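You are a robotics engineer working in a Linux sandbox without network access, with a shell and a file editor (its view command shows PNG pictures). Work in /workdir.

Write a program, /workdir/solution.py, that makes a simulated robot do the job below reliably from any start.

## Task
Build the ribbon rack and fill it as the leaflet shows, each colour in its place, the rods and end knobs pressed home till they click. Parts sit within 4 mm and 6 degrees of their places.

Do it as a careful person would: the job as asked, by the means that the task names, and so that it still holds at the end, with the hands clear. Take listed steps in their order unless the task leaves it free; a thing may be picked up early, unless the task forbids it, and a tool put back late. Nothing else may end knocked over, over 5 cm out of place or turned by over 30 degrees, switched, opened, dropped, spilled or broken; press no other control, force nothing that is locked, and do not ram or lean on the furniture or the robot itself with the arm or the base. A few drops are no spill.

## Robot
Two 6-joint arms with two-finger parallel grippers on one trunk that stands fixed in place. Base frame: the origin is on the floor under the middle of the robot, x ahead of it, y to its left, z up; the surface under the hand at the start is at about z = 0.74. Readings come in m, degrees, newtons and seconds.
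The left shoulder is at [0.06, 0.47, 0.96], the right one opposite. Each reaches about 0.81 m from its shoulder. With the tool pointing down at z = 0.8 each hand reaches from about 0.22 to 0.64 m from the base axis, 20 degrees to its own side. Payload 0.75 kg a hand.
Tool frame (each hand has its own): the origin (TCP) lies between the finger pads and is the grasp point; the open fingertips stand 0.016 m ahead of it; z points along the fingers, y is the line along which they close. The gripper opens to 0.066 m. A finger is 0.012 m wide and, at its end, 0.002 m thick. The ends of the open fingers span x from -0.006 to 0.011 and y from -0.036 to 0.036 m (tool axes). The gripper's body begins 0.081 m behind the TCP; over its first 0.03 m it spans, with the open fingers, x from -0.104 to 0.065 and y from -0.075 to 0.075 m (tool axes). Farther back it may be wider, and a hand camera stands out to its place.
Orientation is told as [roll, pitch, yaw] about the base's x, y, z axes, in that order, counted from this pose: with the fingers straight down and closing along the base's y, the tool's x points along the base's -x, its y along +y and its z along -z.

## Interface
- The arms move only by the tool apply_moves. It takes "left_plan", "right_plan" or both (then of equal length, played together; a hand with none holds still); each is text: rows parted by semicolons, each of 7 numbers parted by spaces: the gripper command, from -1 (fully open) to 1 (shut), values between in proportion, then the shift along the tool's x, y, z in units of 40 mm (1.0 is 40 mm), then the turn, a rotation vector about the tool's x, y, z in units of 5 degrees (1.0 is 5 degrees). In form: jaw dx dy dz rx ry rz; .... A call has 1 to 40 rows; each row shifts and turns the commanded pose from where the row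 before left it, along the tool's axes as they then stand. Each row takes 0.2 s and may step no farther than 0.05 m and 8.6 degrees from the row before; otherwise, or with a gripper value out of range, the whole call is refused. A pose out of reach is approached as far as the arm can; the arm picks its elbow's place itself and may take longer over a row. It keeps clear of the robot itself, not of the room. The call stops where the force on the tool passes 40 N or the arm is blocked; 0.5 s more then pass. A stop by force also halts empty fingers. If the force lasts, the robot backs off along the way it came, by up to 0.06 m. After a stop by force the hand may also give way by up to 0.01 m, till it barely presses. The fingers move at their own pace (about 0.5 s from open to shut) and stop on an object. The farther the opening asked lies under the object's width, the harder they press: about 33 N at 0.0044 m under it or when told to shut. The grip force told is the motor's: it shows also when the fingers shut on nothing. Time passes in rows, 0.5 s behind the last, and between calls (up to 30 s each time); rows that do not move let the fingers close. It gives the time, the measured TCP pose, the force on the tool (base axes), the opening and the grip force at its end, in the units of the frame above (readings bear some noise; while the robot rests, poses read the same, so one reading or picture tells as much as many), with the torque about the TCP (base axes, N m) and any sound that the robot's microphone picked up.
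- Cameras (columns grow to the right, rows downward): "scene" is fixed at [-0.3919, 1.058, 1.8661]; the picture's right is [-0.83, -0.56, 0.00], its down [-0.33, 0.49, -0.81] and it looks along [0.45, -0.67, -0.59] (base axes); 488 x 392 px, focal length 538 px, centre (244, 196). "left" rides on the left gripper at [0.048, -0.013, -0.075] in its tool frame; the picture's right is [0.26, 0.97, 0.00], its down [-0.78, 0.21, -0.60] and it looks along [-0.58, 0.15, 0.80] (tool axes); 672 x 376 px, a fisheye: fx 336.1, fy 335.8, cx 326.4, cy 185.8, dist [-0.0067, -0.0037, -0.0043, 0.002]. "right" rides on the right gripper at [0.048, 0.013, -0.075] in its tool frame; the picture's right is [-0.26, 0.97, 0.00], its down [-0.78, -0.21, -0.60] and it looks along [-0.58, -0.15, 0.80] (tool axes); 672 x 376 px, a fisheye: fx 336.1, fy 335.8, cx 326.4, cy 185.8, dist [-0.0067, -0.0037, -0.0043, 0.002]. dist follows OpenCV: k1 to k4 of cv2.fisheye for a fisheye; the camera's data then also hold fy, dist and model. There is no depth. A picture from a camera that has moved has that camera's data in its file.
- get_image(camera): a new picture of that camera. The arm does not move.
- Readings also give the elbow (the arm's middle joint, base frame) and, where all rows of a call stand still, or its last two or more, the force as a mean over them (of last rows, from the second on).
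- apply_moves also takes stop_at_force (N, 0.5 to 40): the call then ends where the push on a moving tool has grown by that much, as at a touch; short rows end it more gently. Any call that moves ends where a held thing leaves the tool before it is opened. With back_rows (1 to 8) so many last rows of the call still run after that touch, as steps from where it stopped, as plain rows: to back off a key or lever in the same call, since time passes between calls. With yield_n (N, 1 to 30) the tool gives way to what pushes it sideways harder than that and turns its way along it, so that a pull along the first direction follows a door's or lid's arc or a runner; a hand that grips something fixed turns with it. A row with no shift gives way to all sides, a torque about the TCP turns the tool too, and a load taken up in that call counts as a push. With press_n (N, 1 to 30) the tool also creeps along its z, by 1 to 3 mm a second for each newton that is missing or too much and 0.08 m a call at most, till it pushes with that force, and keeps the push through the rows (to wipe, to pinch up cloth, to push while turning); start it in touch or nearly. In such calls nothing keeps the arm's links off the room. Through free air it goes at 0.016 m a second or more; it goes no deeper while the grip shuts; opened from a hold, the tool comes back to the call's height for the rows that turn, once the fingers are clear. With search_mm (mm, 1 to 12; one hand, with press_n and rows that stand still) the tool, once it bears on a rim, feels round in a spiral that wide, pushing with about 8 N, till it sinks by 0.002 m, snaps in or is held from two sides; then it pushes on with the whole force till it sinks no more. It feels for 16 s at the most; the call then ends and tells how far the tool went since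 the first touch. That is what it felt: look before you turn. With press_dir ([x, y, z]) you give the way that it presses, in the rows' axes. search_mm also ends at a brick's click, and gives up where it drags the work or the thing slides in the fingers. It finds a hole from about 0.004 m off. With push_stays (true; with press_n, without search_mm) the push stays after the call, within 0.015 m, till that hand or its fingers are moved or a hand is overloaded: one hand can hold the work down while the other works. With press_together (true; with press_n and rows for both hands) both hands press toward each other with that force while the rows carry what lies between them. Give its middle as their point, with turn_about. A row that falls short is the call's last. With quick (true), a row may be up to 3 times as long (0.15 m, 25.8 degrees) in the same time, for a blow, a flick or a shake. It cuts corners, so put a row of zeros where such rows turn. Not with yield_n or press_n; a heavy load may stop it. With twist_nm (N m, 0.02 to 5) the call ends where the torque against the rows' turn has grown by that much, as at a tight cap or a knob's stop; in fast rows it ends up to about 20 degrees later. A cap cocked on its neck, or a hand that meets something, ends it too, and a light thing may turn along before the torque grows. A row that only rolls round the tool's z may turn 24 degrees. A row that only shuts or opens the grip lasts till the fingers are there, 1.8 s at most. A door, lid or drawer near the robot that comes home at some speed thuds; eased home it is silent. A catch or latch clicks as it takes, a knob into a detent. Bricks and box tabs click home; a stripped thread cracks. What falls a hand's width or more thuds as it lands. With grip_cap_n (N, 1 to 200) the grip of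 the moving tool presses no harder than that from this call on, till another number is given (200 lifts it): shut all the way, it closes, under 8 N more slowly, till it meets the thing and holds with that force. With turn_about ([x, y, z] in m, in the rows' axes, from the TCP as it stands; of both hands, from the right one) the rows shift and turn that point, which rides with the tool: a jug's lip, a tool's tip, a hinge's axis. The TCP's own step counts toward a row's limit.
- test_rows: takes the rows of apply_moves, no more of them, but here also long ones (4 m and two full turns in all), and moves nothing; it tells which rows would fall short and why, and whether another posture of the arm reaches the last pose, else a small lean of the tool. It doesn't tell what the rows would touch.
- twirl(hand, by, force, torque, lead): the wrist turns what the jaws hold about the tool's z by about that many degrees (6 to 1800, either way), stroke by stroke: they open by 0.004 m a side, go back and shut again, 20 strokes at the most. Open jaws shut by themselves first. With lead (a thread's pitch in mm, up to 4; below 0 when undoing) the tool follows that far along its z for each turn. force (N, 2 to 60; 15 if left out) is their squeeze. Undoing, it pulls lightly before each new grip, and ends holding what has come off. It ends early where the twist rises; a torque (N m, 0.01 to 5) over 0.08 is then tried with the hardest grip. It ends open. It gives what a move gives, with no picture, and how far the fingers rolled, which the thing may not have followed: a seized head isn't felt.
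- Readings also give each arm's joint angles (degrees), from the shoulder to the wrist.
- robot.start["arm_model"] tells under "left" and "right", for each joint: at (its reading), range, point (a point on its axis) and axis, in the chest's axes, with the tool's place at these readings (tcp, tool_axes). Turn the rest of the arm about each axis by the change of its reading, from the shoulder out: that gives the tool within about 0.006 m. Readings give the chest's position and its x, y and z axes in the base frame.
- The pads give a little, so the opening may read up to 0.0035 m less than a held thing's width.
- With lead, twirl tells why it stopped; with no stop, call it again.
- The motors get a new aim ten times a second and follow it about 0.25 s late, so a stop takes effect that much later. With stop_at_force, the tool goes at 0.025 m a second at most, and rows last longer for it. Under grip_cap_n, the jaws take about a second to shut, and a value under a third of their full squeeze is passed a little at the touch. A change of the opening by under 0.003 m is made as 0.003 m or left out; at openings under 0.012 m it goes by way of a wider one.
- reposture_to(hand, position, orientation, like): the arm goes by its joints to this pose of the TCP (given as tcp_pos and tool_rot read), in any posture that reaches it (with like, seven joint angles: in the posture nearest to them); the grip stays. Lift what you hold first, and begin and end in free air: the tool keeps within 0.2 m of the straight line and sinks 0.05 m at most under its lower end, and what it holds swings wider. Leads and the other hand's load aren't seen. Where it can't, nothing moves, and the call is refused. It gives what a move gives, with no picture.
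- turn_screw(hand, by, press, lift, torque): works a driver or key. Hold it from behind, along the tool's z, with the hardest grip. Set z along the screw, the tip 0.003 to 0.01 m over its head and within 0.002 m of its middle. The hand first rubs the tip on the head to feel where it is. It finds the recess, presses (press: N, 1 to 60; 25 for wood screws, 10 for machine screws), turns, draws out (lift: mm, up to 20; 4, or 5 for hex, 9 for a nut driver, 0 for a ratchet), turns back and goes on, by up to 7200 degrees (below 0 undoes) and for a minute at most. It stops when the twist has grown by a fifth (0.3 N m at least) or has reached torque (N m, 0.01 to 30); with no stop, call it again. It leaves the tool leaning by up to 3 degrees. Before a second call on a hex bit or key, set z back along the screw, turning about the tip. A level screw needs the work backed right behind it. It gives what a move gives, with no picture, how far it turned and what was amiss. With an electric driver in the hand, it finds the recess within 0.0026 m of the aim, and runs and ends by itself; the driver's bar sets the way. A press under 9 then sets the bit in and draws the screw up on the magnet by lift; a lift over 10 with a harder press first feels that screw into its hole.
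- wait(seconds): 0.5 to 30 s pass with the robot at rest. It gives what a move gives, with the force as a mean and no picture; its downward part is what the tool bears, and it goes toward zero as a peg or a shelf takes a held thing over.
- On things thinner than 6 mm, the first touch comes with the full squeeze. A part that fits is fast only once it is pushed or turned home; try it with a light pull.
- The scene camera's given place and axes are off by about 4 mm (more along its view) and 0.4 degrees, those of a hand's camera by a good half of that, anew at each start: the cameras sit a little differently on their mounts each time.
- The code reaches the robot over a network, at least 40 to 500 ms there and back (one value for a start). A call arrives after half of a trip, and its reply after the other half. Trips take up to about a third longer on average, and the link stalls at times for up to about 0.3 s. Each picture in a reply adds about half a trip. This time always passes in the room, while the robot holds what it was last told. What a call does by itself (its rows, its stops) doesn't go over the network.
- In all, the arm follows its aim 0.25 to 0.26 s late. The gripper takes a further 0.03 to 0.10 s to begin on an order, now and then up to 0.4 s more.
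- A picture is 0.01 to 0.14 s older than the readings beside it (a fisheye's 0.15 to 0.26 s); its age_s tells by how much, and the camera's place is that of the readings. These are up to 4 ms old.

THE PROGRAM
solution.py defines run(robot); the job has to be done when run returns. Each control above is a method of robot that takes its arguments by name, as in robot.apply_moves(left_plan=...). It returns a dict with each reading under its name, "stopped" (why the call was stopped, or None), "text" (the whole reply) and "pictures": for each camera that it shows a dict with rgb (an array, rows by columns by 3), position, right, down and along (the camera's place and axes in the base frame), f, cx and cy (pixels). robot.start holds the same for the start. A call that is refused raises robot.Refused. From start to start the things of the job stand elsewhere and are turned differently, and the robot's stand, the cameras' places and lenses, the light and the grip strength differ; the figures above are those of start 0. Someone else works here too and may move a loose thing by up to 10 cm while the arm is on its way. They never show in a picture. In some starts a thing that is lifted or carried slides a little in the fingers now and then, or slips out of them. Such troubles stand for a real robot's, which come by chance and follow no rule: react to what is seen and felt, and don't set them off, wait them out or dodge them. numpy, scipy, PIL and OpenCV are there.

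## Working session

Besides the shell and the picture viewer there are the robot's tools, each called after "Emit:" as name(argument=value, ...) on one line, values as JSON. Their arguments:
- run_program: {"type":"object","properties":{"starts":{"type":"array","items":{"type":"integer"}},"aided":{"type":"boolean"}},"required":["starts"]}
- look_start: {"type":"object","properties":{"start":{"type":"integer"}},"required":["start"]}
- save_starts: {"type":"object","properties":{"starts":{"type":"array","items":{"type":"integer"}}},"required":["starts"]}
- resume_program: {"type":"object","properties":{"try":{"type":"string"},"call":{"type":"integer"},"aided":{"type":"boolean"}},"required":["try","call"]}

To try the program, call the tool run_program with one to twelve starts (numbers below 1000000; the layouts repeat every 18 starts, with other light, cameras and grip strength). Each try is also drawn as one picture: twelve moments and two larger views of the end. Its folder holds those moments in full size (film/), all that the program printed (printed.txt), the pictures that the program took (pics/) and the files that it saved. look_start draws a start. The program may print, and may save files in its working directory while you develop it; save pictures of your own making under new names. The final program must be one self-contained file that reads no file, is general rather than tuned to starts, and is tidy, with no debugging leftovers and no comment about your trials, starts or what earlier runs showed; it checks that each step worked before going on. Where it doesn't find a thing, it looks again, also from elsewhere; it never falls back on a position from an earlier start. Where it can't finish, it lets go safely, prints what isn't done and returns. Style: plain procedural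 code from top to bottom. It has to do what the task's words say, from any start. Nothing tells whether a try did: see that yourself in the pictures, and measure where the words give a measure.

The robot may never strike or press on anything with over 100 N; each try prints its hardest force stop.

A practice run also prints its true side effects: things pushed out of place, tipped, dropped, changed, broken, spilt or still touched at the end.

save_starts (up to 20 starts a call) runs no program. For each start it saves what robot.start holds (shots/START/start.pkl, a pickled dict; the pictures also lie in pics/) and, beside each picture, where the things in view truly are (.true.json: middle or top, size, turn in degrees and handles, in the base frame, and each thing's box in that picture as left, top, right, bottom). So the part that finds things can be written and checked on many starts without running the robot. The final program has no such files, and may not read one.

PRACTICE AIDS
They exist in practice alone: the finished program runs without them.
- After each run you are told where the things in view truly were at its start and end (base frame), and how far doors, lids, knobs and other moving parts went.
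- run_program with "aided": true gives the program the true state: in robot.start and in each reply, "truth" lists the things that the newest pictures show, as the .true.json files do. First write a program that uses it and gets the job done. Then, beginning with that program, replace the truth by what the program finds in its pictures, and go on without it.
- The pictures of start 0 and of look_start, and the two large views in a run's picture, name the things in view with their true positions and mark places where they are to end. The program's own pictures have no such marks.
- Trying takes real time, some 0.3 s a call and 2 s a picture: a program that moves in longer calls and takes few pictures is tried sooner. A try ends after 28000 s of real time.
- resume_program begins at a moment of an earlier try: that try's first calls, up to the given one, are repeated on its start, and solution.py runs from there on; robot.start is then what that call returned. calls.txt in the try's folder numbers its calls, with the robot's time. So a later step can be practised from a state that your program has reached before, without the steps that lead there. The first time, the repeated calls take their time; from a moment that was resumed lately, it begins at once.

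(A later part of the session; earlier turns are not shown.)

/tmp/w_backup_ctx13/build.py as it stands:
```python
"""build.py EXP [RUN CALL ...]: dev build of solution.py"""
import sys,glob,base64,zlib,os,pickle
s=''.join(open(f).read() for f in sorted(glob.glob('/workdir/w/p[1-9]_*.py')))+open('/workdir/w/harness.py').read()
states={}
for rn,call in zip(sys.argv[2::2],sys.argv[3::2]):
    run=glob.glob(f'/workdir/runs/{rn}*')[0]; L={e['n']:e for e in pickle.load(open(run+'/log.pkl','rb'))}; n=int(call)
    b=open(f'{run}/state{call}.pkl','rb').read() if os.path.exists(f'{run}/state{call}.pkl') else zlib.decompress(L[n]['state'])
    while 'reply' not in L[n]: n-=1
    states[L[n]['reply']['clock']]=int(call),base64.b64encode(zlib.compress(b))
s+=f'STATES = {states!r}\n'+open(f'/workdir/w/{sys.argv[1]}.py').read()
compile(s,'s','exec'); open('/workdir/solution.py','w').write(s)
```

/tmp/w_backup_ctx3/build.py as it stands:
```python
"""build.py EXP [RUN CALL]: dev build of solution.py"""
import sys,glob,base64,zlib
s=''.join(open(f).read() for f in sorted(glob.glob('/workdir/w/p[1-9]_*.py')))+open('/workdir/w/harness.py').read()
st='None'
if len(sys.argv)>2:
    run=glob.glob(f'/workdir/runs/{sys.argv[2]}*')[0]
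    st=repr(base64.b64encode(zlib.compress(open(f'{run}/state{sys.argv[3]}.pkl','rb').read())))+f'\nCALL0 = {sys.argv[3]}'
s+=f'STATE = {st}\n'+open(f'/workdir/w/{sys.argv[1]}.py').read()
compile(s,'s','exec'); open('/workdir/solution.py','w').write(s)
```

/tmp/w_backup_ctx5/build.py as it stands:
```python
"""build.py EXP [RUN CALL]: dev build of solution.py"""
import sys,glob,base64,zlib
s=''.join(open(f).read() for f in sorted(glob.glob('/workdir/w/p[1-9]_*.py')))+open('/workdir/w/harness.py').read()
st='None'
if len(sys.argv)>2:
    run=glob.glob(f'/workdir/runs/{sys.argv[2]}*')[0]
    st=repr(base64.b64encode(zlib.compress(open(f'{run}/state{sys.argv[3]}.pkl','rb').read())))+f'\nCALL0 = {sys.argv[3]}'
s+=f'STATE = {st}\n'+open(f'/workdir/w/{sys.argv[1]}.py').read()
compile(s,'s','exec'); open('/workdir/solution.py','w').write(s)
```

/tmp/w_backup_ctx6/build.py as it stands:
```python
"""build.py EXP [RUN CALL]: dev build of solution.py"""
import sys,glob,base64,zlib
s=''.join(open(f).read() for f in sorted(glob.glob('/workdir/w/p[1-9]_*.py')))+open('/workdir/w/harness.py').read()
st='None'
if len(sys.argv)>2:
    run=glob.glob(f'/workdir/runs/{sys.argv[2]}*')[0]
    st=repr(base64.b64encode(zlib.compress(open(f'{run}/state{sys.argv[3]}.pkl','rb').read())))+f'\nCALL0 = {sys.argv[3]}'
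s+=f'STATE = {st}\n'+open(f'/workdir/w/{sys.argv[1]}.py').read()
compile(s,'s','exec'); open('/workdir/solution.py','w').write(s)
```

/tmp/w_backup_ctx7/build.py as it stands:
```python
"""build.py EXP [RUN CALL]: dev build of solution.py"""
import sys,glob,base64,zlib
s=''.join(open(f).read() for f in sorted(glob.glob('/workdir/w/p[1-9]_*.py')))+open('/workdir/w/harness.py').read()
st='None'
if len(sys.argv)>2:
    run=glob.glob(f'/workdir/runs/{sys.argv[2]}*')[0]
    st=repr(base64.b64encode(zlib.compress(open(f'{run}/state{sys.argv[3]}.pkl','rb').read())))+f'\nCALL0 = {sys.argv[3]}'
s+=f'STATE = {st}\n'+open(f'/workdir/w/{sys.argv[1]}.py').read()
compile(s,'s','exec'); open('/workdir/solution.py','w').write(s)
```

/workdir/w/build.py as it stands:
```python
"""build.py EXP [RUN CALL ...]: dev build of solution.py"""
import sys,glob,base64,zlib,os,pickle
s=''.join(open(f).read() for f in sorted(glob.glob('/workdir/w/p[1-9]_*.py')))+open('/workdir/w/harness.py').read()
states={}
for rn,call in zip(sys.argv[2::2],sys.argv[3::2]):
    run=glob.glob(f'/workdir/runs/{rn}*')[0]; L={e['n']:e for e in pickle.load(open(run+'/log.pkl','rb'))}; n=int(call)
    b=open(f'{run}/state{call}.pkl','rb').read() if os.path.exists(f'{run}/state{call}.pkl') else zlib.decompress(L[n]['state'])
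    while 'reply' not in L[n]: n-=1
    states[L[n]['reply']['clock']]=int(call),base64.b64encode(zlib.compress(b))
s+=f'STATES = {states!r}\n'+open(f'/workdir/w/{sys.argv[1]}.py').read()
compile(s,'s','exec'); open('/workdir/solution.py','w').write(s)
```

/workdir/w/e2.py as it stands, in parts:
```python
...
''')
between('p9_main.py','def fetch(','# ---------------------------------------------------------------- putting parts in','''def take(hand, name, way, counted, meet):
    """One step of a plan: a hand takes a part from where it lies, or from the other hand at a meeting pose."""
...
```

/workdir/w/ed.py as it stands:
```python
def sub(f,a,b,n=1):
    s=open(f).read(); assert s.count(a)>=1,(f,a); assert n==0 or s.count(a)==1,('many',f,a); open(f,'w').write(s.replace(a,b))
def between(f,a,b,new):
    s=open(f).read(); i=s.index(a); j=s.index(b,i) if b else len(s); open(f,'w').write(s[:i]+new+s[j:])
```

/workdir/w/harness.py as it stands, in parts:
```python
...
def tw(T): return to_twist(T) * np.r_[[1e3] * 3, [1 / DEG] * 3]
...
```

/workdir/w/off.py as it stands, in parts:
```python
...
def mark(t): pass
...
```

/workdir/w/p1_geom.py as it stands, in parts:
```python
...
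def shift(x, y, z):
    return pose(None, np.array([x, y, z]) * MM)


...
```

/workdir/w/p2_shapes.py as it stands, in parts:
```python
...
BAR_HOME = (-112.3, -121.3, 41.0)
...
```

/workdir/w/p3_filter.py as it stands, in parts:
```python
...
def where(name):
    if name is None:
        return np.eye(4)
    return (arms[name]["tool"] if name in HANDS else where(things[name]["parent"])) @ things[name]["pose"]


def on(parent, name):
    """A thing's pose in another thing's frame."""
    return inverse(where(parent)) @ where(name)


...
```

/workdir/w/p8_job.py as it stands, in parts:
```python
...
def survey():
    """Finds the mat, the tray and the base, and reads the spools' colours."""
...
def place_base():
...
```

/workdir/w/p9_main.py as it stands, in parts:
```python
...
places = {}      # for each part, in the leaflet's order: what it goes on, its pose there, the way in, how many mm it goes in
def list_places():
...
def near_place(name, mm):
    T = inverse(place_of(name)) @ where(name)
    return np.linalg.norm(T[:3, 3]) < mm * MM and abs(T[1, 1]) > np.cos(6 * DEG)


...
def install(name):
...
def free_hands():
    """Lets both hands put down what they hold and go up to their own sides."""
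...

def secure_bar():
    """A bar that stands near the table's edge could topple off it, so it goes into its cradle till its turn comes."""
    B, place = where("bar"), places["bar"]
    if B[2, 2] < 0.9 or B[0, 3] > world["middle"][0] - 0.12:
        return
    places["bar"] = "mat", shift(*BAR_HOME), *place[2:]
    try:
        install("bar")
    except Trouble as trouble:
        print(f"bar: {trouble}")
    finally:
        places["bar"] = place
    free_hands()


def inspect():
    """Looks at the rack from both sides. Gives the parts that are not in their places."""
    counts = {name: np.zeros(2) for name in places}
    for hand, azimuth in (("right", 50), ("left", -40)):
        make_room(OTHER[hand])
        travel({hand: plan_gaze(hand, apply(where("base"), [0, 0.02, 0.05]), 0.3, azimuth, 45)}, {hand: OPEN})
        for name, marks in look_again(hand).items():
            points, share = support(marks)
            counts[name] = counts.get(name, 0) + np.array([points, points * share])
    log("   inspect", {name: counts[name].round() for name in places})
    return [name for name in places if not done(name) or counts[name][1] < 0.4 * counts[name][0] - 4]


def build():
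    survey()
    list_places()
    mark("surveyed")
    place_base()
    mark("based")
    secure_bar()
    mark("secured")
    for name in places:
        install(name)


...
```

```bash
cd /workdir/w; cat > /tmp/e.py <<'EOF'
from ed import *
f='p9_main.py'
between(f,'def secure_bar():','def inspect():','''def secure_bar():
    """A bar that stands loose on its pegs could topple off the table, so it goes into its cradle till its turn comes."""
    place = places["bar"]
    places["bar"] = "mat", shift(*BAR_HOME), *place[2:]
    try:
        if where("bar")[2, 2] > 0.9 and not near_place("bar", 8):
            install("bar")
    except Trouble as trouble:
        print(f"bar: {trouble}")
    finally:
        places["bar"] = place
    free_hands()


''')
sub(f,'''    place_base()
    mark("based")
    secure_bar()
    mark("secured")
''','''    secure_bar()
    mark("secured")
    place_base()
    mark("based")
''')
EOF
PYTHONPATH=. python3 /tmp/e.py
cat > x18.py <<'EOF'
def main():
    survey(); list_places(); mark("surveyed")
    print("bar before", tw(on("mat", "bar")).round(1))
    secure_bar(); mark("secured")
    print("bar after", tw(on("mat", "bar")).round(1))
    place_base(); mark("based")
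EOF
python3 build.py x18; python3 - <<'EOF'
for n in range(408,426): print(n, n%18, end=' | ')
EOF
```

```text
408 12 | 409 13 | 410 14 | 411 15 | 412 16 | 413 17 | 414 0 | 415 1 | 416 2 | 417 3 | 418 4 | 419 5 | 420 6 | 421 7 | 422 8 | 423 9 | 424 10 | 425 11 | 
```

Emit:
run_program(starts=[410,411,414,417,424,428,429,432,435,442])

```text
start 410: the program ran to its end; ended at 176 s after 92 calls; force stops 0; side effects: none; picture: runs/059_start410/film.png
truly, at the start (base frame, m): rack base middle [0.49, 0.028, 0.754], turned -84.0 degrees; rack upright middle [0.453, 0.46, 0.828], turned 4.0 degrees; ribbon spool middle [0.429, -0.23, 0.774], turned -2.0 degrees; ribbon spool middle [0.525, -0.289, 0.774], turned -2.0 degrees; ribbon spool middle [0.331, -0.226, 0.774], turned -2.0 degrees; ribbon spool middle [0.529, -0.177, 0.774], turned -2.0 degrees; ribbon spool middle [0.425, -0.342, 0.774], turned -2.0 degrees; ribbon spool middle [0.329, -0.282, 0.774], turned -2.0 degrees; ribbon spool middle [0.527, -0.233, 0.774], turned -2.0 degrees; ribbon spool middle [0.327, -0.338, 0.774], turned -2.0 degrees; ribbon spool middle [0.431, -0.174, 0.774], turned -2.0 degrees; ribbon spool middle [0.523, -0.345, 0.774], turned -2.0 degrees; ribbon spool middle [0.333, -0.17, 0.774], turned -2.0 degrees; ribbon spool middle [0.427, -0.286, 0.774], turned -2.0 degrees; guide bar middle [0.341, 0.269, 0.764], turned 58.0 degrees; long rod middle [0.58, 0.354, 0.762], turned 4.0 degrees
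truly, at the end (base frame, m): rack base middle [0.422, -0.005, 0.754], turned -90.0 degrees; rack upright middle [0.453, 0.46, 0.828], turned 4.0 degrees; ribbon spool middle [0.429, -0.23, 0.774], turned -2.0 degrees; ribbon spool middle [0.525, -0.289, 0.774], turned -2.0 degrees; ribbon spool middle [0.331, -0.226, 0.774], turned -2.0 degrees; ribbon spool middle [0.529, -0.177, 0.774], turned -2.0 degrees; ribbon spool middle [0.425, -0.342, 0.774], turned -2.0 degrees; ribbon spool middle [0.329, -0.282, 0.774], turned -2.0 degrees; ribbon spool middle [0.527, -0.233, 0.774], turned -2.0 degrees; ribbon spool middle [0.327, -0.338, 0.774], turned -2.0 degrees; ribbon spool middle [0.431, -0.174, 0.774], turned -2.0 degrees; ribbon spool middle [0.523, -0.345, 0.774], turned -2.0 degrees; ribbon spool middle [0.333, -0.17, 0.774], turned -2.0 degrees; ribbon spool middle [0.427, -0.286, 0.774], turned -2.0 degrees; guide bar middle [0.35, 0.334, 0.768], turned 94.0 degrees; long rod middle [0.58, 0.354, 0.762], turned 4.0 degrees
bar before [-124.7 -185.8   37.2   -1.9   -5.4  144. ]
bar after [-111.7 -121.9   43.6   -1.3    0.1    0.2]
calls 92 real 342

start 411: the program ran to its end; ended at 151 s after 87 calls; force stops 0; side effects: none; picture: runs/059_start411/film.png
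truly, at the start (base frame, m): rack base middle [0.428, -0.127, 0.754], turned -89.0 degrees; rack upright middle [0.434, 0.275, 0.828], turned 11.0 degrees; ribbon spool middle [0.453, -0.402, 0.774], turned -8.0 degrees; ribbon spool middle [0.542, -0.471, 0.774], turned -8.0 degrees; ribbon spool middle [0.356, -0.389, 0.774], turned -8.0 degrees; ribbon spool middle [0.558, -0.36, 0.774], turned -8.0 degrees; ribbon spool middle [0.438, -0.513, 0.774], turned -8.0 degrees; ribbon spool middle [0.348, -0.444, 0.774], turned -8.0 degrees; ribbon spool middle [0.55, -0.416, 0.774], turned -8.0 degrees; ribbon spool middle [0.341, -0.5, 0.774], turned -8.0 degrees; ribbon spool middle [0.461, -0.347, 0.774], turned -8.0 degrees; ribbon spool middle [0.535, -0.527, 0.774], turned -8.0 degrees; ribbon spool middle [0.364, -0.333, 0.774], turned -8.0 degrees; ribbon spool middle [0.445, -0.458, 0.774], turned -8.0 degrees; guide bar middle [0.33, 0.059, 0.76], turned 141.0 degrees; long rod middle [0.573, 0.186, 0.762], turned 11.0 degrees
truly, at the end (base frame, m): rack base middle [0.394, -0.096, 0.754], turned -89.0 degrees; rack upright middle [0.434, 0.275, 0.828], turned 11.0 degrees; ribbon spool middle [0.453, -0.402, 0.774], turned -8.0 degrees; ribbon spool middle [0.542, -0.471, 0.774], turned -8.0 degrees; ribbon spool middle [0.356, -0.389, 0.774], turned -8.0 degrees; ribbon spool middle [0.558, -0.36, 0.774], turned -8.0 degrees; ribbon spool middle [0.438, -0.513, 0.774], turned -8.0 degrees; ribbon spool middle [0.348, -0.444, 0.774], turned -8.0 degrees; ribbon spool middle [0.55, -0.416, 0.774], turned -8.0 degrees; ribbon spool middle [0.341, -0.5, 0.774], turned -8.0 degrees; ribbon spool middle [0.461, -0.347, 0.774], turned -8.0 degrees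; ribbon spool middle [0.535, -0.527, 0.774], turned -8.0 degrees; ribbon spool middle [0.364, -0.333, 0.774], turned -8.0 degrees; ribbon spool middle [0.445, -0.458, 0.774], turned -8.0 degrees; guide bar middle [0.348, 0.135, 0.768], turned 102.0 degrees; long rod middle [0.573, 0.186, 0.762], turned 11.0 degrees
bar before [-143.9 -193.8   33.    -0.5    0.9   40.1]
bar after [-111.6 -121.5   41.7    0.4    0.6    0.2]
calls 87 real 289

start 414: the program ran to its end; ended at 104 s after 64 calls; force stops 0; side effects: none; picture: runs/059_start414/film.png
truly, at the start (base frame, m): rack base middle [0.453, -0.111, 0.754], turned -103.0 degrees; rack upright middle [0.458, 0.303, 0.828], turned -3.0 degrees; ribbon spool middle [0.446, -0.364, 0.774], turned -3.0 degrees; ribbon spool middle [0.541, -0.425, 0.774], turned -3.0 degrees; ribbon spool middle [0.348, -0.359, 0.774], turned -3.0 degrees; ribbon spool middle [0.546, -0.313, 0.774], turned -3.0 degrees; ribbon spool middle [0.44, -0.476, 0.774], turned -3.0 degrees; ribbon spool middle [0.345, -0.415, 0.774], turned -3.0 degrees; ribbon spool middle [0.544, -0.369, 0.774], turned -3.0 degrees; ribbon spool middle [0.342, -0.471, 0.774], turned -3.0 degrees; ribbon spool middle [0.449, -0.308, 0.774], turned -3.0 degrees; ribbon spool middle [0.538, -0.481, 0.774], turned -3.0 degrees; ribbon spool middle [0.351, -0.303, 0.774], turned -3.0 degrees; ribbon spool middle [0.443, -0.42, 0.774], turned -3.0 degrees; guide bar middle [0.335, 0.163, 0.766], turned -132.0 degrees; long rod middle [0.572, 0.183, 0.762], turned -3.0 degrees
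truly, at the end (base frame, m): rack base middle [0.393, -0.05, 0.754], turned -99.0 degrees; rack upright middle [0.458, 0.303, 0.828], turned -3.0 degrees; ribbon spool middle [0.446, -0.364, 0.774], turned -3.0 degrees; ribbon spool middle [0.541, -0.425, 0.774], turned -3.0 degrees; ribbon spool middle [0.348, -0.359, 0.774], turned -3.0 degrees; ribbon spool middle [0.546, -0.313, 0.774], turned -3.0 degrees; ribbon spool middle [0.44, -0.476, 0.774], turned -3.0 degrees; ribbon spool middle [0.345, -0.415, 0.774], turned -3.0 degrees; ribbon spool middle [0.544, -0.369, 0.774], turned -3.0 degrees; ribbon spool middle [0.342, -0.471, 0.774], turned -3.0 degrees; ribbon spool middle [0.449, -0.308, 0.774], turned -3.0 degrees; ribbon spool middle [0.538, -0.481, 0.774], turned -3.0 degrees; ribbon spool middle [0.351, -0.303, 0.774], turned -3.0 degrees; ribbon spool middle [0.443, -0.42, 0.774], turned -3.0 degrees; guide bar middle [0.341, 0.187, 0.768], turned 87.0 degrees; long rod middle [0.572, 0.183, 0.762], turned -3.0 degrees
bar before [-116.2 -146.8   39.5   -0.6    0.2  140.7]
bar after [-112.1 -122.1   40.5    0.9    0.8   -0.1]
calls 64 real 218

start 417: the program ran to its end; ended at 129 s after 75 calls; force stops 0; side effects: none; picture: runs/059_start417/film.png
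truly, at the start (base frame, m): rack base middle [0.427, -0.083, 0.754], turned -24.0 degrees; rack upright middle [0.451, 0.335, 0.828], turned -1.0 degrees; ribbon spool middle [0.438, -0.375, 0.774], turned 4.0 degrees; ribbon spool middle [0.54, -0.424, 0.774], turned 4.0 degrees; ribbon spool middle [0.34, -0.382, 0.774], turned 4.0 degrees; ribbon spool middle [0.532, -0.312, 0.774], turned 4.0 degrees; ribbon spool middle [0.446, -0.487, 0.774], turned 4.0 degrees; ribbon spool middle [0.344, -0.438, 0.774], turned 4.0 degrees; ribbon spool middle [0.536, -0.368, 0.774], turned 4.0 degrees; ribbon spool middle [0.348, -0.494, 0.774], turned 4.0 degrees; ribbon spool middle [0.434, -0.319, 0.774], turned 4.0 degrees; ribbon spool middle [0.544, -0.479, 0.774], turned 4.0 degrees; ribbon spool middle [0.336, -0.326, 0.774], turned 4.0 degrees; ribbon spool middle [0.442, -0.431, 0.774], turned 4.0 degrees; guide bar middle [0.331, 0.253, 0.766], turned -55.0 degrees; long rod middle [0.568, 0.219, 0.762], turned -1.0 degrees
truly, at the end (base frame, m): rack base middle [0.383, -0.048, 0.754], turned -107.0 degrees; rack upright middle [0.451, 0.335, 0.828], turned -1.0 degrees; ribbon spool middle [0.438, -0.375, 0.774], turned 4.0 degrees; ribbon spool middle [0.54, -0.424, 0.774], turned 4.0 degrees; ribbon spool middle [0.34, -0.382, 0.774], turned 4.0 degrees; ribbon spool middle [0.532, -0.312, 0.774], turned 4.0 degrees; ribbon spool middle [0.446, -0.487, 0.774], turned 4.0 degrees; ribbon spool middle [0.344, -0.438, 0.774], turned 4.0 degrees; ribbon spool middle [0.536, -0.368, 0.774], turned 4.0 degrees; ribbon spool middle [0.348, -0.494, 0.774], turned 4.0 degrees; ribbon spool middle [0.434, -0.319, 0.774], turned 4.0 degrees; ribbon spool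 middle [0.544, -0.479, 0.774], turned 4.0 degrees; ribbon spool middle [0.336, -0.326, 0.774], turned 4.0 degrees; ribbon spool middle [0.442, -0.431, 0.774], turned 4.0 degrees; guide bar middle [0.337, 0.217, 0.768], turned 89.0 degrees; long rod middle [0.568, 0.219, 0.762], turned -1.0 degrees
bar before [-118.5  -86.8   39.6    0.2   -0.4   35.9]
bar after [-112.2 -121.6   39.9    1.1    2.1   -0.1]
calls 75 real 265

start 424: the program ran to its end; ended at 132 s after 88 calls; force stops 0; side effects: none; picture: runs/059_start424/film.png
truly, at the start (base frame, m): rack base middle [0.477, -0.037, 0.754], turned -66.0 degrees; rack upright middle [0.51, 0.387, 0.828], turned 0.0 degrees; ribbon spool middle [0.484, -0.336, 0.774], turned -3.0 degrees; ribbon spool middle [0.58, -0.397, 0.774], turned -3.0 degrees; ribbon spool middle [0.386, -0.331, 0.774], turned -3.0 degrees; ribbon spool middle [0.585, -0.285, 0.774], turned -3.0 degrees; ribbon spool middle [0.479, -0.448, 0.774], turned -3.0 degrees; ribbon spool middle [0.384, -0.387, 0.774], turned -3.0 degrees; ribbon spool middle [0.582, -0.341, 0.774], turned -3.0 degrees; ribbon spool middle [0.381, -0.443, 0.774], turned -3.0 degrees; ribbon spool middle [0.487, -0.28, 0.774], turned -3.0 degrees; ribbon spool middle [0.577, -0.452, 0.774], turned -3.0 degrees; ribbon spool middle [0.389, -0.275, 0.774], turned -3.0 degrees; ribbon spool middle [0.482, -0.392, 0.774], turned -3.0 degrees; guide bar middle [0.382, 0.332, 0.766], turned -95.0 degrees; long rod middle [0.63, 0.273, 0.762], turned 0.0 degrees
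truly, at the end (base frame, m): rack base middle [0.446, -0.049, 0.754], turned -95.0 degrees; rack upright middle [0.51, 0.387, 0.828], turned 0.0 degrees; ribbon spool middle [0.484, -0.336, 0.774], turned -3.0 degrees; ribbon spool middle [0.58, -0.397, 0.774], turned -3.0 degrees; ribbon spool middle [0.386, -0.331, 0.774], turned -3.0 degrees; ribbon spool middle [0.585, -0.285, 0.774], turned -3.0 degrees; ribbon spool middle [0.479, -0.448, 0.774], turned -3.0 degrees; ribbon spool middle [0.384, -0.387, 0.774], turned -3.0 degrees; ribbon spool middle [0.582, -0.341, 0.774], turned -3.0 degrees; ribbon spool middle [0.381, -0.443, 0.774], turned -3.0 degrees; ribbon spool middle [0.487, -0.28, 0.774], turned -3.0 degrees; ribbon spool middle [0.577, -0.452, 0.774], turned -3.0 degrees; ribbon spool middle [0.389, -0.275, 0.774], turned -3.0 degrees; ribbon spool middle [0.482, -0.392, 0.774], turned -3.0 degrees; guide bar middle [0.399, 0.267, 0.768], turned -90.0 degrees; end knob middle [0.465, 0.312, 0.759], turned 0.0 degrees
bar before [-129.7  -55.3   40.1   -1.3    0.5  174.4]
bar after [-111.7 -121.9   42.    -0.2   -1.2   -0.2]
calls 88 real 264

start 428: the program ran to its end; ended at 150 s after 89 calls; force stops 0; side effects: none; picture: runs/059_start428/film.png
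truly, at the start (base frame, m): rack base middle [0.49, 0.028, 0.754], turned -84.0 degrees; rack upright middle [0.453, 0.46, 0.828], turned 4.0 degrees; ribbon spool middle [0.429, -0.23, 0.774], turned -2.0 degrees; ribbon spool middle [0.525, -0.289, 0.774], turned -2.0 degrees; ribbon spool middle [0.331, -0.226, 0.774], turned -2.0 degrees; ribbon spool middle [0.529, -0.177, 0.774], turned -2.0 degrees; ribbon spool middle [0.425, -0.342, 0.774], turned -2.0 degrees; ribbon spool middle [0.329, -0.282, 0.774], turned -2.0 degrees; ribbon spool middle [0.527, -0.233, 0.774], turned -2.0 degrees; ribbon spool middle [0.327, -0.338, 0.774], turned -2.0 degrees; ribbon spool middle [0.431, -0.174, 0.774], turned -2.0 degrees; ribbon spool middle [0.523, -0.345, 0.774], turned -2.0 degrees; ribbon spool middle [0.333, -0.17, 0.774], turned -2.0 degrees; ribbon spool middle [0.427, -0.286, 0.774], turned -2.0 degrees; guide bar middle [0.341, 0.269, 0.764], turned 58.0 degrees; long rod middle [0.58, 0.354, 0.762], turned 4.0 degrees
truly, at the end (base frame, m): rack base middle [0.406, 0.004, 0.754], turned -89.0 degrees; rack upright middle [0.453, 0.46, 0.828], turned 4.0 degrees; ribbon spool middle [0.429, -0.23, 0.774], turned -2.0 degrees; ribbon spool middle [0.525, -0.289, 0.774], turned -2.0 degrees; ribbon spool middle [0.331, -0.226, 0.774], turned -2.0 degrees; ribbon spool middle [0.529, -0.177, 0.774], turned -2.0 degrees; ribbon spool middle [0.425, -0.342, 0.774], turned -2.0 degrees; ribbon spool middle [0.329, -0.282, 0.774], turned -2.0 degrees; ribbon spool middle [0.527, -0.233, 0.774], turned -2.0 degrees; ribbon spool middle [0.327, -0.338, 0.774], turned -2.0 degrees; ribbon spool middle [0.431, -0.174, 0.774], turned -2.0 degrees; ribbon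 spool middle [0.523, -0.345, 0.774], turned -2.0 degrees; ribbon spool middle [0.333, -0.17, 0.774], turned -2.0 degrees; ribbon spool middle [0.427, -0.286, 0.774], turned -2.0 degrees; guide bar middle [0.35, 0.333, 0.768], turned 94.0 degrees; long rod middle [0.58, 0.354, 0.762], turned 4.0 degrees
bar before [-124.5 -185.7   36.9   -1.5   -5.1  143.9]
bar after [-111.4 -121.8   42.1   -0.3   -1.4    0.1]
calls 89 real 290

start 429: the program ran to its end; ended at 137 s after 90 calls; force stops 0; side effects: none; picture: runs/059_start429/film.png
truly, at the start (base frame, m): rack base middle [0.428, -0.127, 0.754], turned -89.0 degrees; rack upright middle [0.434, 0.275, 0.828], turned 11.0 degrees; ribbon spool middle [0.453, -0.402, 0.774], turned -8.0 degrees; ribbon spool middle [0.542, -0.471, 0.774], turned -8.0 degrees; ribbon spool middle [0.356, -0.389, 0.774], turned -8.0 degrees; ribbon spool middle [0.558, -0.36, 0.774], turned -8.0 degrees; ribbon spool middle [0.438, -0.513, 0.774], turned -8.0 degrees; ribbon spool middle [0.348, -0.444, 0.774], turned -8.0 degrees; ribbon spool middle [0.55, -0.416, 0.774], turned -8.0 degrees; ribbon spool middle [0.341, -0.5, 0.774], turned -8.0 degrees; ribbon spool middle [0.461, -0.347, 0.774], turned -8.0 degrees; ribbon spool middle [0.535, -0.527, 0.774], turned -8.0 degrees; ribbon spool middle [0.364, -0.333, 0.774], turned -8.0 degrees; ribbon spool middle [0.445, -0.458, 0.774], turned -8.0 degrees; guide bar middle [0.33, 0.059, 0.76], turned 141.0 degrees; long rod middle [0.573, 0.186, 0.762], turned 11.0 degrees
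truly, at the end (base frame, m): rack base middle [0.394, -0.091, 0.754], turned -89.0 degrees; rack upright middle [0.434, 0.275, 0.828], turned 11.0 degrees; ribbon spool middle [0.453, -0.402, 0.774], turned -8.0 degrees; ribbon spool middle [0.542, -0.471, 0.774], turned -8.0 degrees; ribbon spool middle [0.356, -0.389, 0.774], turned -8.0 degrees; ribbon spool middle [0.558, -0.36, 0.774], turned -8.0 degrees; ribbon spool middle [0.438, -0.513, 0.774], turned -8.0 degrees; ribbon spool middle [0.348, -0.444, 0.774], turned -8.0 degrees; ribbon spool middle [0.55, -0.416, 0.774], turned -8.0 degrees; ribbon spool middle [0.341, -0.5, 0.774], turned -8.0 degrees; ribbon spool middle [0.461, -0.347, 0.774], turned -8.0 degrees; ribbon spool middle [0.535, -0.527, 0.774], turned -8.0 degrees; ribbon spool middle [0.364, -0.333, 0.774], turned -8.0 degrees; ribbon spool middle [0.445, -0.458, 0.774], turned -8.0 degrees; guide bar middle [0.348, 0.136, 0.768], turned 101.0 degrees; long rod middle [0.573, 0.186, 0.762], turned 11.0 degrees
bar before [-144.2 -194.1   32.2   -0.8    0.3   40.4]
bar after [-111.3 -121.    41.5    0.3    0.2   -0.1]
calls 90 real 272

start 432: the program ran to its end; ended at 118 s after 64 calls; force stops 0; side effects: none; picture: runs/059_start432/film.png
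truly, at the start (base frame, m): rack base middle [0.453, -0.111, 0.754], turned -103.0 degrees; rack upright middle [0.458, 0.303, 0.828], turned -3.0 degrees; ribbon spool middle [0.446, -0.364, 0.774], turned -3.0 degrees; ribbon spool middle [0.541, -0.425, 0.774], turned -3.0 degrees; ribbon spool middle [0.348, -0.359, 0.774], turned -3.0 degrees; ribbon spool middle [0.546, -0.313, 0.774], turned -3.0 degrees; ribbon spool middle [0.44, -0.476, 0.774], turned -3.0 degrees; ribbon spool middle [0.345, -0.415, 0.774], turned -3.0 degrees; ribbon spool middle [0.544, -0.369, 0.774], turned -3.0 degrees; ribbon spool middle [0.342, -0.471, 0.774], turned -3.0 degrees; ribbon spool middle [0.449, -0.308, 0.774], turned -3.0 degrees; ribbon spool middle [0.538, -0.481, 0.774], turned -3.0 degrees; ribbon spool middle [0.351, -0.303, 0.774], turned -3.0 degrees; ribbon spool middle [0.443, -0.42, 0.774], turned -3.0 degrees; guide bar middle [0.335, 0.163, 0.766], turned -132.0 degrees; long rod middle [0.572, 0.183, 0.762], turned -3.0 degrees
truly, at the end (base frame, m): rack base middle [0.397, -0.051, 0.754], turned -99.0 degrees; rack upright middle [0.458, 0.303, 0.828], turned -3.0 degrees; ribbon spool middle [0.446, -0.364, 0.774], turned -3.0 degrees; ribbon spool middle [0.541, -0.425, 0.774], turned -3.0 degrees; ribbon spool middle [0.348, -0.359, 0.774], turned -3.0 degrees; ribbon spool middle [0.546, -0.313, 0.774], turned -3.0 degrees; ribbon spool middle [0.44, -0.476, 0.774], turned -3.0 degrees; ribbon spool middle [0.345, -0.415, 0.774], turned -3.0 degrees; ribbon spool middle [0.544, -0.369, 0.774], turned -3.0 degrees; ribbon spool middle [0.342, -0.471, 0.774], turned -3.0 degrees; ribbon spool middle [0.449, -0.308, 0.774], turned -3.0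 degrees; ribbon spool middle [0.538, -0.481, 0.774], turned -3.0 degrees; ribbon spool middle [0.351, -0.303, 0.774], turned -3.0 degrees; ribbon spool middle [0.443, -0.42, 0.774], turned -3.0 degrees; guide bar middle [0.341, 0.189, 0.768], turned 87.0 degrees; long rod middle [0.572, 0.183, 0.762], turned -3.0 degrees
bar before [-116.  -146.9   39.1   -0.3    0.6  140.5]
bar after [-112.8 -120.6   40.5    0.9    1.8   -0.1]
calls 64 real 235

start 435: the program ran to its end; ended at 146 s after 75 calls; force stops 0; side effects: none; picture: runs/059_start435/film.png
truly, at the start (base frame, m): rack base middle [0.427, -0.083, 0.754], turned -24.0 degrees; rack upright middle [0.451, 0.335, 0.828], turned -1.0 degrees; ribbon spool middle [0.438, -0.375, 0.774], turned 4.0 degrees; ribbon spool middle [0.54, -0.424, 0.774], turned 4.0 degrees; ribbon spool middle [0.34, -0.382, 0.774], turned 4.0 degrees; ribbon spool middle [0.532, -0.312, 0.774], turned 4.0 degrees; ribbon spool middle [0.446, -0.487, 0.774], turned 4.0 degrees; ribbon spool middle [0.344, -0.438, 0.774], turned 4.0 degrees; ribbon spool middle [0.536, -0.368, 0.774], turned 4.0 degrees; ribbon spool middle [0.348, -0.494, 0.774], turned 4.0 degrees; ribbon spool middle [0.434, -0.319, 0.774], turned 4.0 degrees; ribbon spool middle [0.544, -0.479, 0.774], turned 4.0 degrees; ribbon spool middle [0.336, -0.326, 0.774], turned 4.0 degrees; ribbon spool middle [0.442, -0.431, 0.774], turned 4.0 degrees; guide bar middle [0.331, 0.253, 0.766], turned -55.0 degrees; long rod middle [0.568, 0.219, 0.762], turned -1.0 degrees
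truly, at the end (base frame, m): rack base middle [0.382, -0.05, 0.754], turned -106.0 degrees; rack upright middle [0.451, 0.335, 0.828], turned -1.0 degrees; ribbon spool middle [0.438, -0.375, 0.774], turned 4.0 degrees; ribbon spool middle [0.54, -0.424, 0.774], turned 4.0 degrees; ribbon spool middle [0.34, -0.382, 0.774], turned 4.0 degrees; ribbon spool middle [0.532, -0.312, 0.774], turned 4.0 degrees; ribbon spool middle [0.446, -0.487, 0.774], turned 4.0 degrees; ribbon spool middle [0.344, -0.438, 0.774], turned 4.0 degrees; ribbon spool middle [0.536, -0.368, 0.774], turned 4.0 degrees; ribbon spool middle [0.348, -0.494, 0.774], turned 4.0 degrees; ribbon spool middle [0.434, -0.319, 0.774], turned 4.0 degrees; ribbon spool middle [0.544, -0.479, 0.774], turned 4.0 degrees; ribbon spool middle [0.336, -0.326, 0.774], turned 4.0 degrees; ribbon spool middle [0.442, -0.431, 0.774], turned 4.0 degrees; guide bar middle [0.337, 0.218, 0.768], turned 89.0 degrees; long rod middle [0.568, 0.219, 0.762], turned -1.0 degrees
bar before [-118.6  -86.8   39.8    0.6   -1.5   35.8]
bar after [-111.8 -121.5   42.4   -0.6    0.1   -0. ]
calls 75 real 282

start 442: the program ran to its end; ended at 121 s after 66 calls; force stops 0; side effects: none; picture: runs/059_start442/film.png
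truly, at the start (base frame, m): rack base middle [0.477, -0.037, 0.754], turned -66.0 degrees; rack upright middle [0.51, 0.387, 0.828], turned 0.0 degrees; ribbon spool middle [0.484, -0.336, 0.774], turned -3.0 degrees; ribbon spool middle [0.58, -0.397, 0.774], turned -3.0 degrees; ribbon spool middle [0.386, -0.331, 0.774], turned -3.0 degrees; ribbon spool middle [0.585, -0.285, 0.774], turned -3.0 degrees; ribbon spool middle [0.479, -0.448, 0.774], turned -3.0 degrees; ribbon spool middle [0.384, -0.387, 0.774], turned -3.0 degrees; ribbon spool middle [0.582, -0.341, 0.774], turned -3.0 degrees; ribbon spool middle [0.381, -0.443, 0.774], turned -3.0 degrees; ribbon spool middle [0.487, -0.28, 0.774], turned -3.0 degrees; ribbon spool middle [0.577, -0.452, 0.774], turned -3.0 degrees; ribbon spool middle [0.389, -0.275, 0.774], turned -3.0 degrees; ribbon spool middle [0.482, -0.392, 0.774], turned -3.0 degrees; guide bar middle [0.382, 0.332, 0.766], turned -95.0 degrees; long rod middle [0.63, 0.273, 0.762], turned 0.0 degrees
truly, at the end (base frame, m): rack base middle [0.419, -0.035, 0.754], turned -97.0 degrees; rack upright middle [0.51, 0.387, 0.828], turned 0.0 degrees; ribbon spool middle [0.484, -0.336, 0.774], turned -3.0 degrees; ribbon spool middle [0.58, -0.397, 0.774], turned -3.0 degrees; ribbon spool middle [0.386, -0.331, 0.774], turned -3.0 degrees; ribbon spool middle [0.585, -0.285, 0.774], turned -3.0 degrees; ribbon spool middle [0.479, -0.448, 0.774], turned -3.0 degrees; ribbon spool middle [0.384, -0.387, 0.774], turned -3.0 degrees; ribbon spool middle [0.582, -0.341, 0.774], turned -3.0 degrees; ribbon spool middle [0.381, -0.443, 0.774], turned -3.0 degrees; ribbon spool middle [0.487, -0.28, 0.774], turned -3.0 degrees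; ribbon spool middle [0.577, -0.452, 0.774], turned -3.0 degrees; ribbon spool middle [0.389, -0.275, 0.774], turned -3.0 degrees; ribbon spool middle [0.482, -0.392, 0.774], turned -3.0 degrees; guide bar middle [0.399, 0.265, 0.768], turned -89.0 degrees; long rod middle [0.63, 0.273, 0.762], turned 0.0 degrees
bar before [-129.7  -55.7   39.9    0.2   -0.8   -5.2]
bar after [-111.7 -122.7   41.7   -0.1   -1.4    0.5]
calls 66 real 240
```

```bash
cd /workdir/w; python3 build.py full
```

```text
(no output)
```

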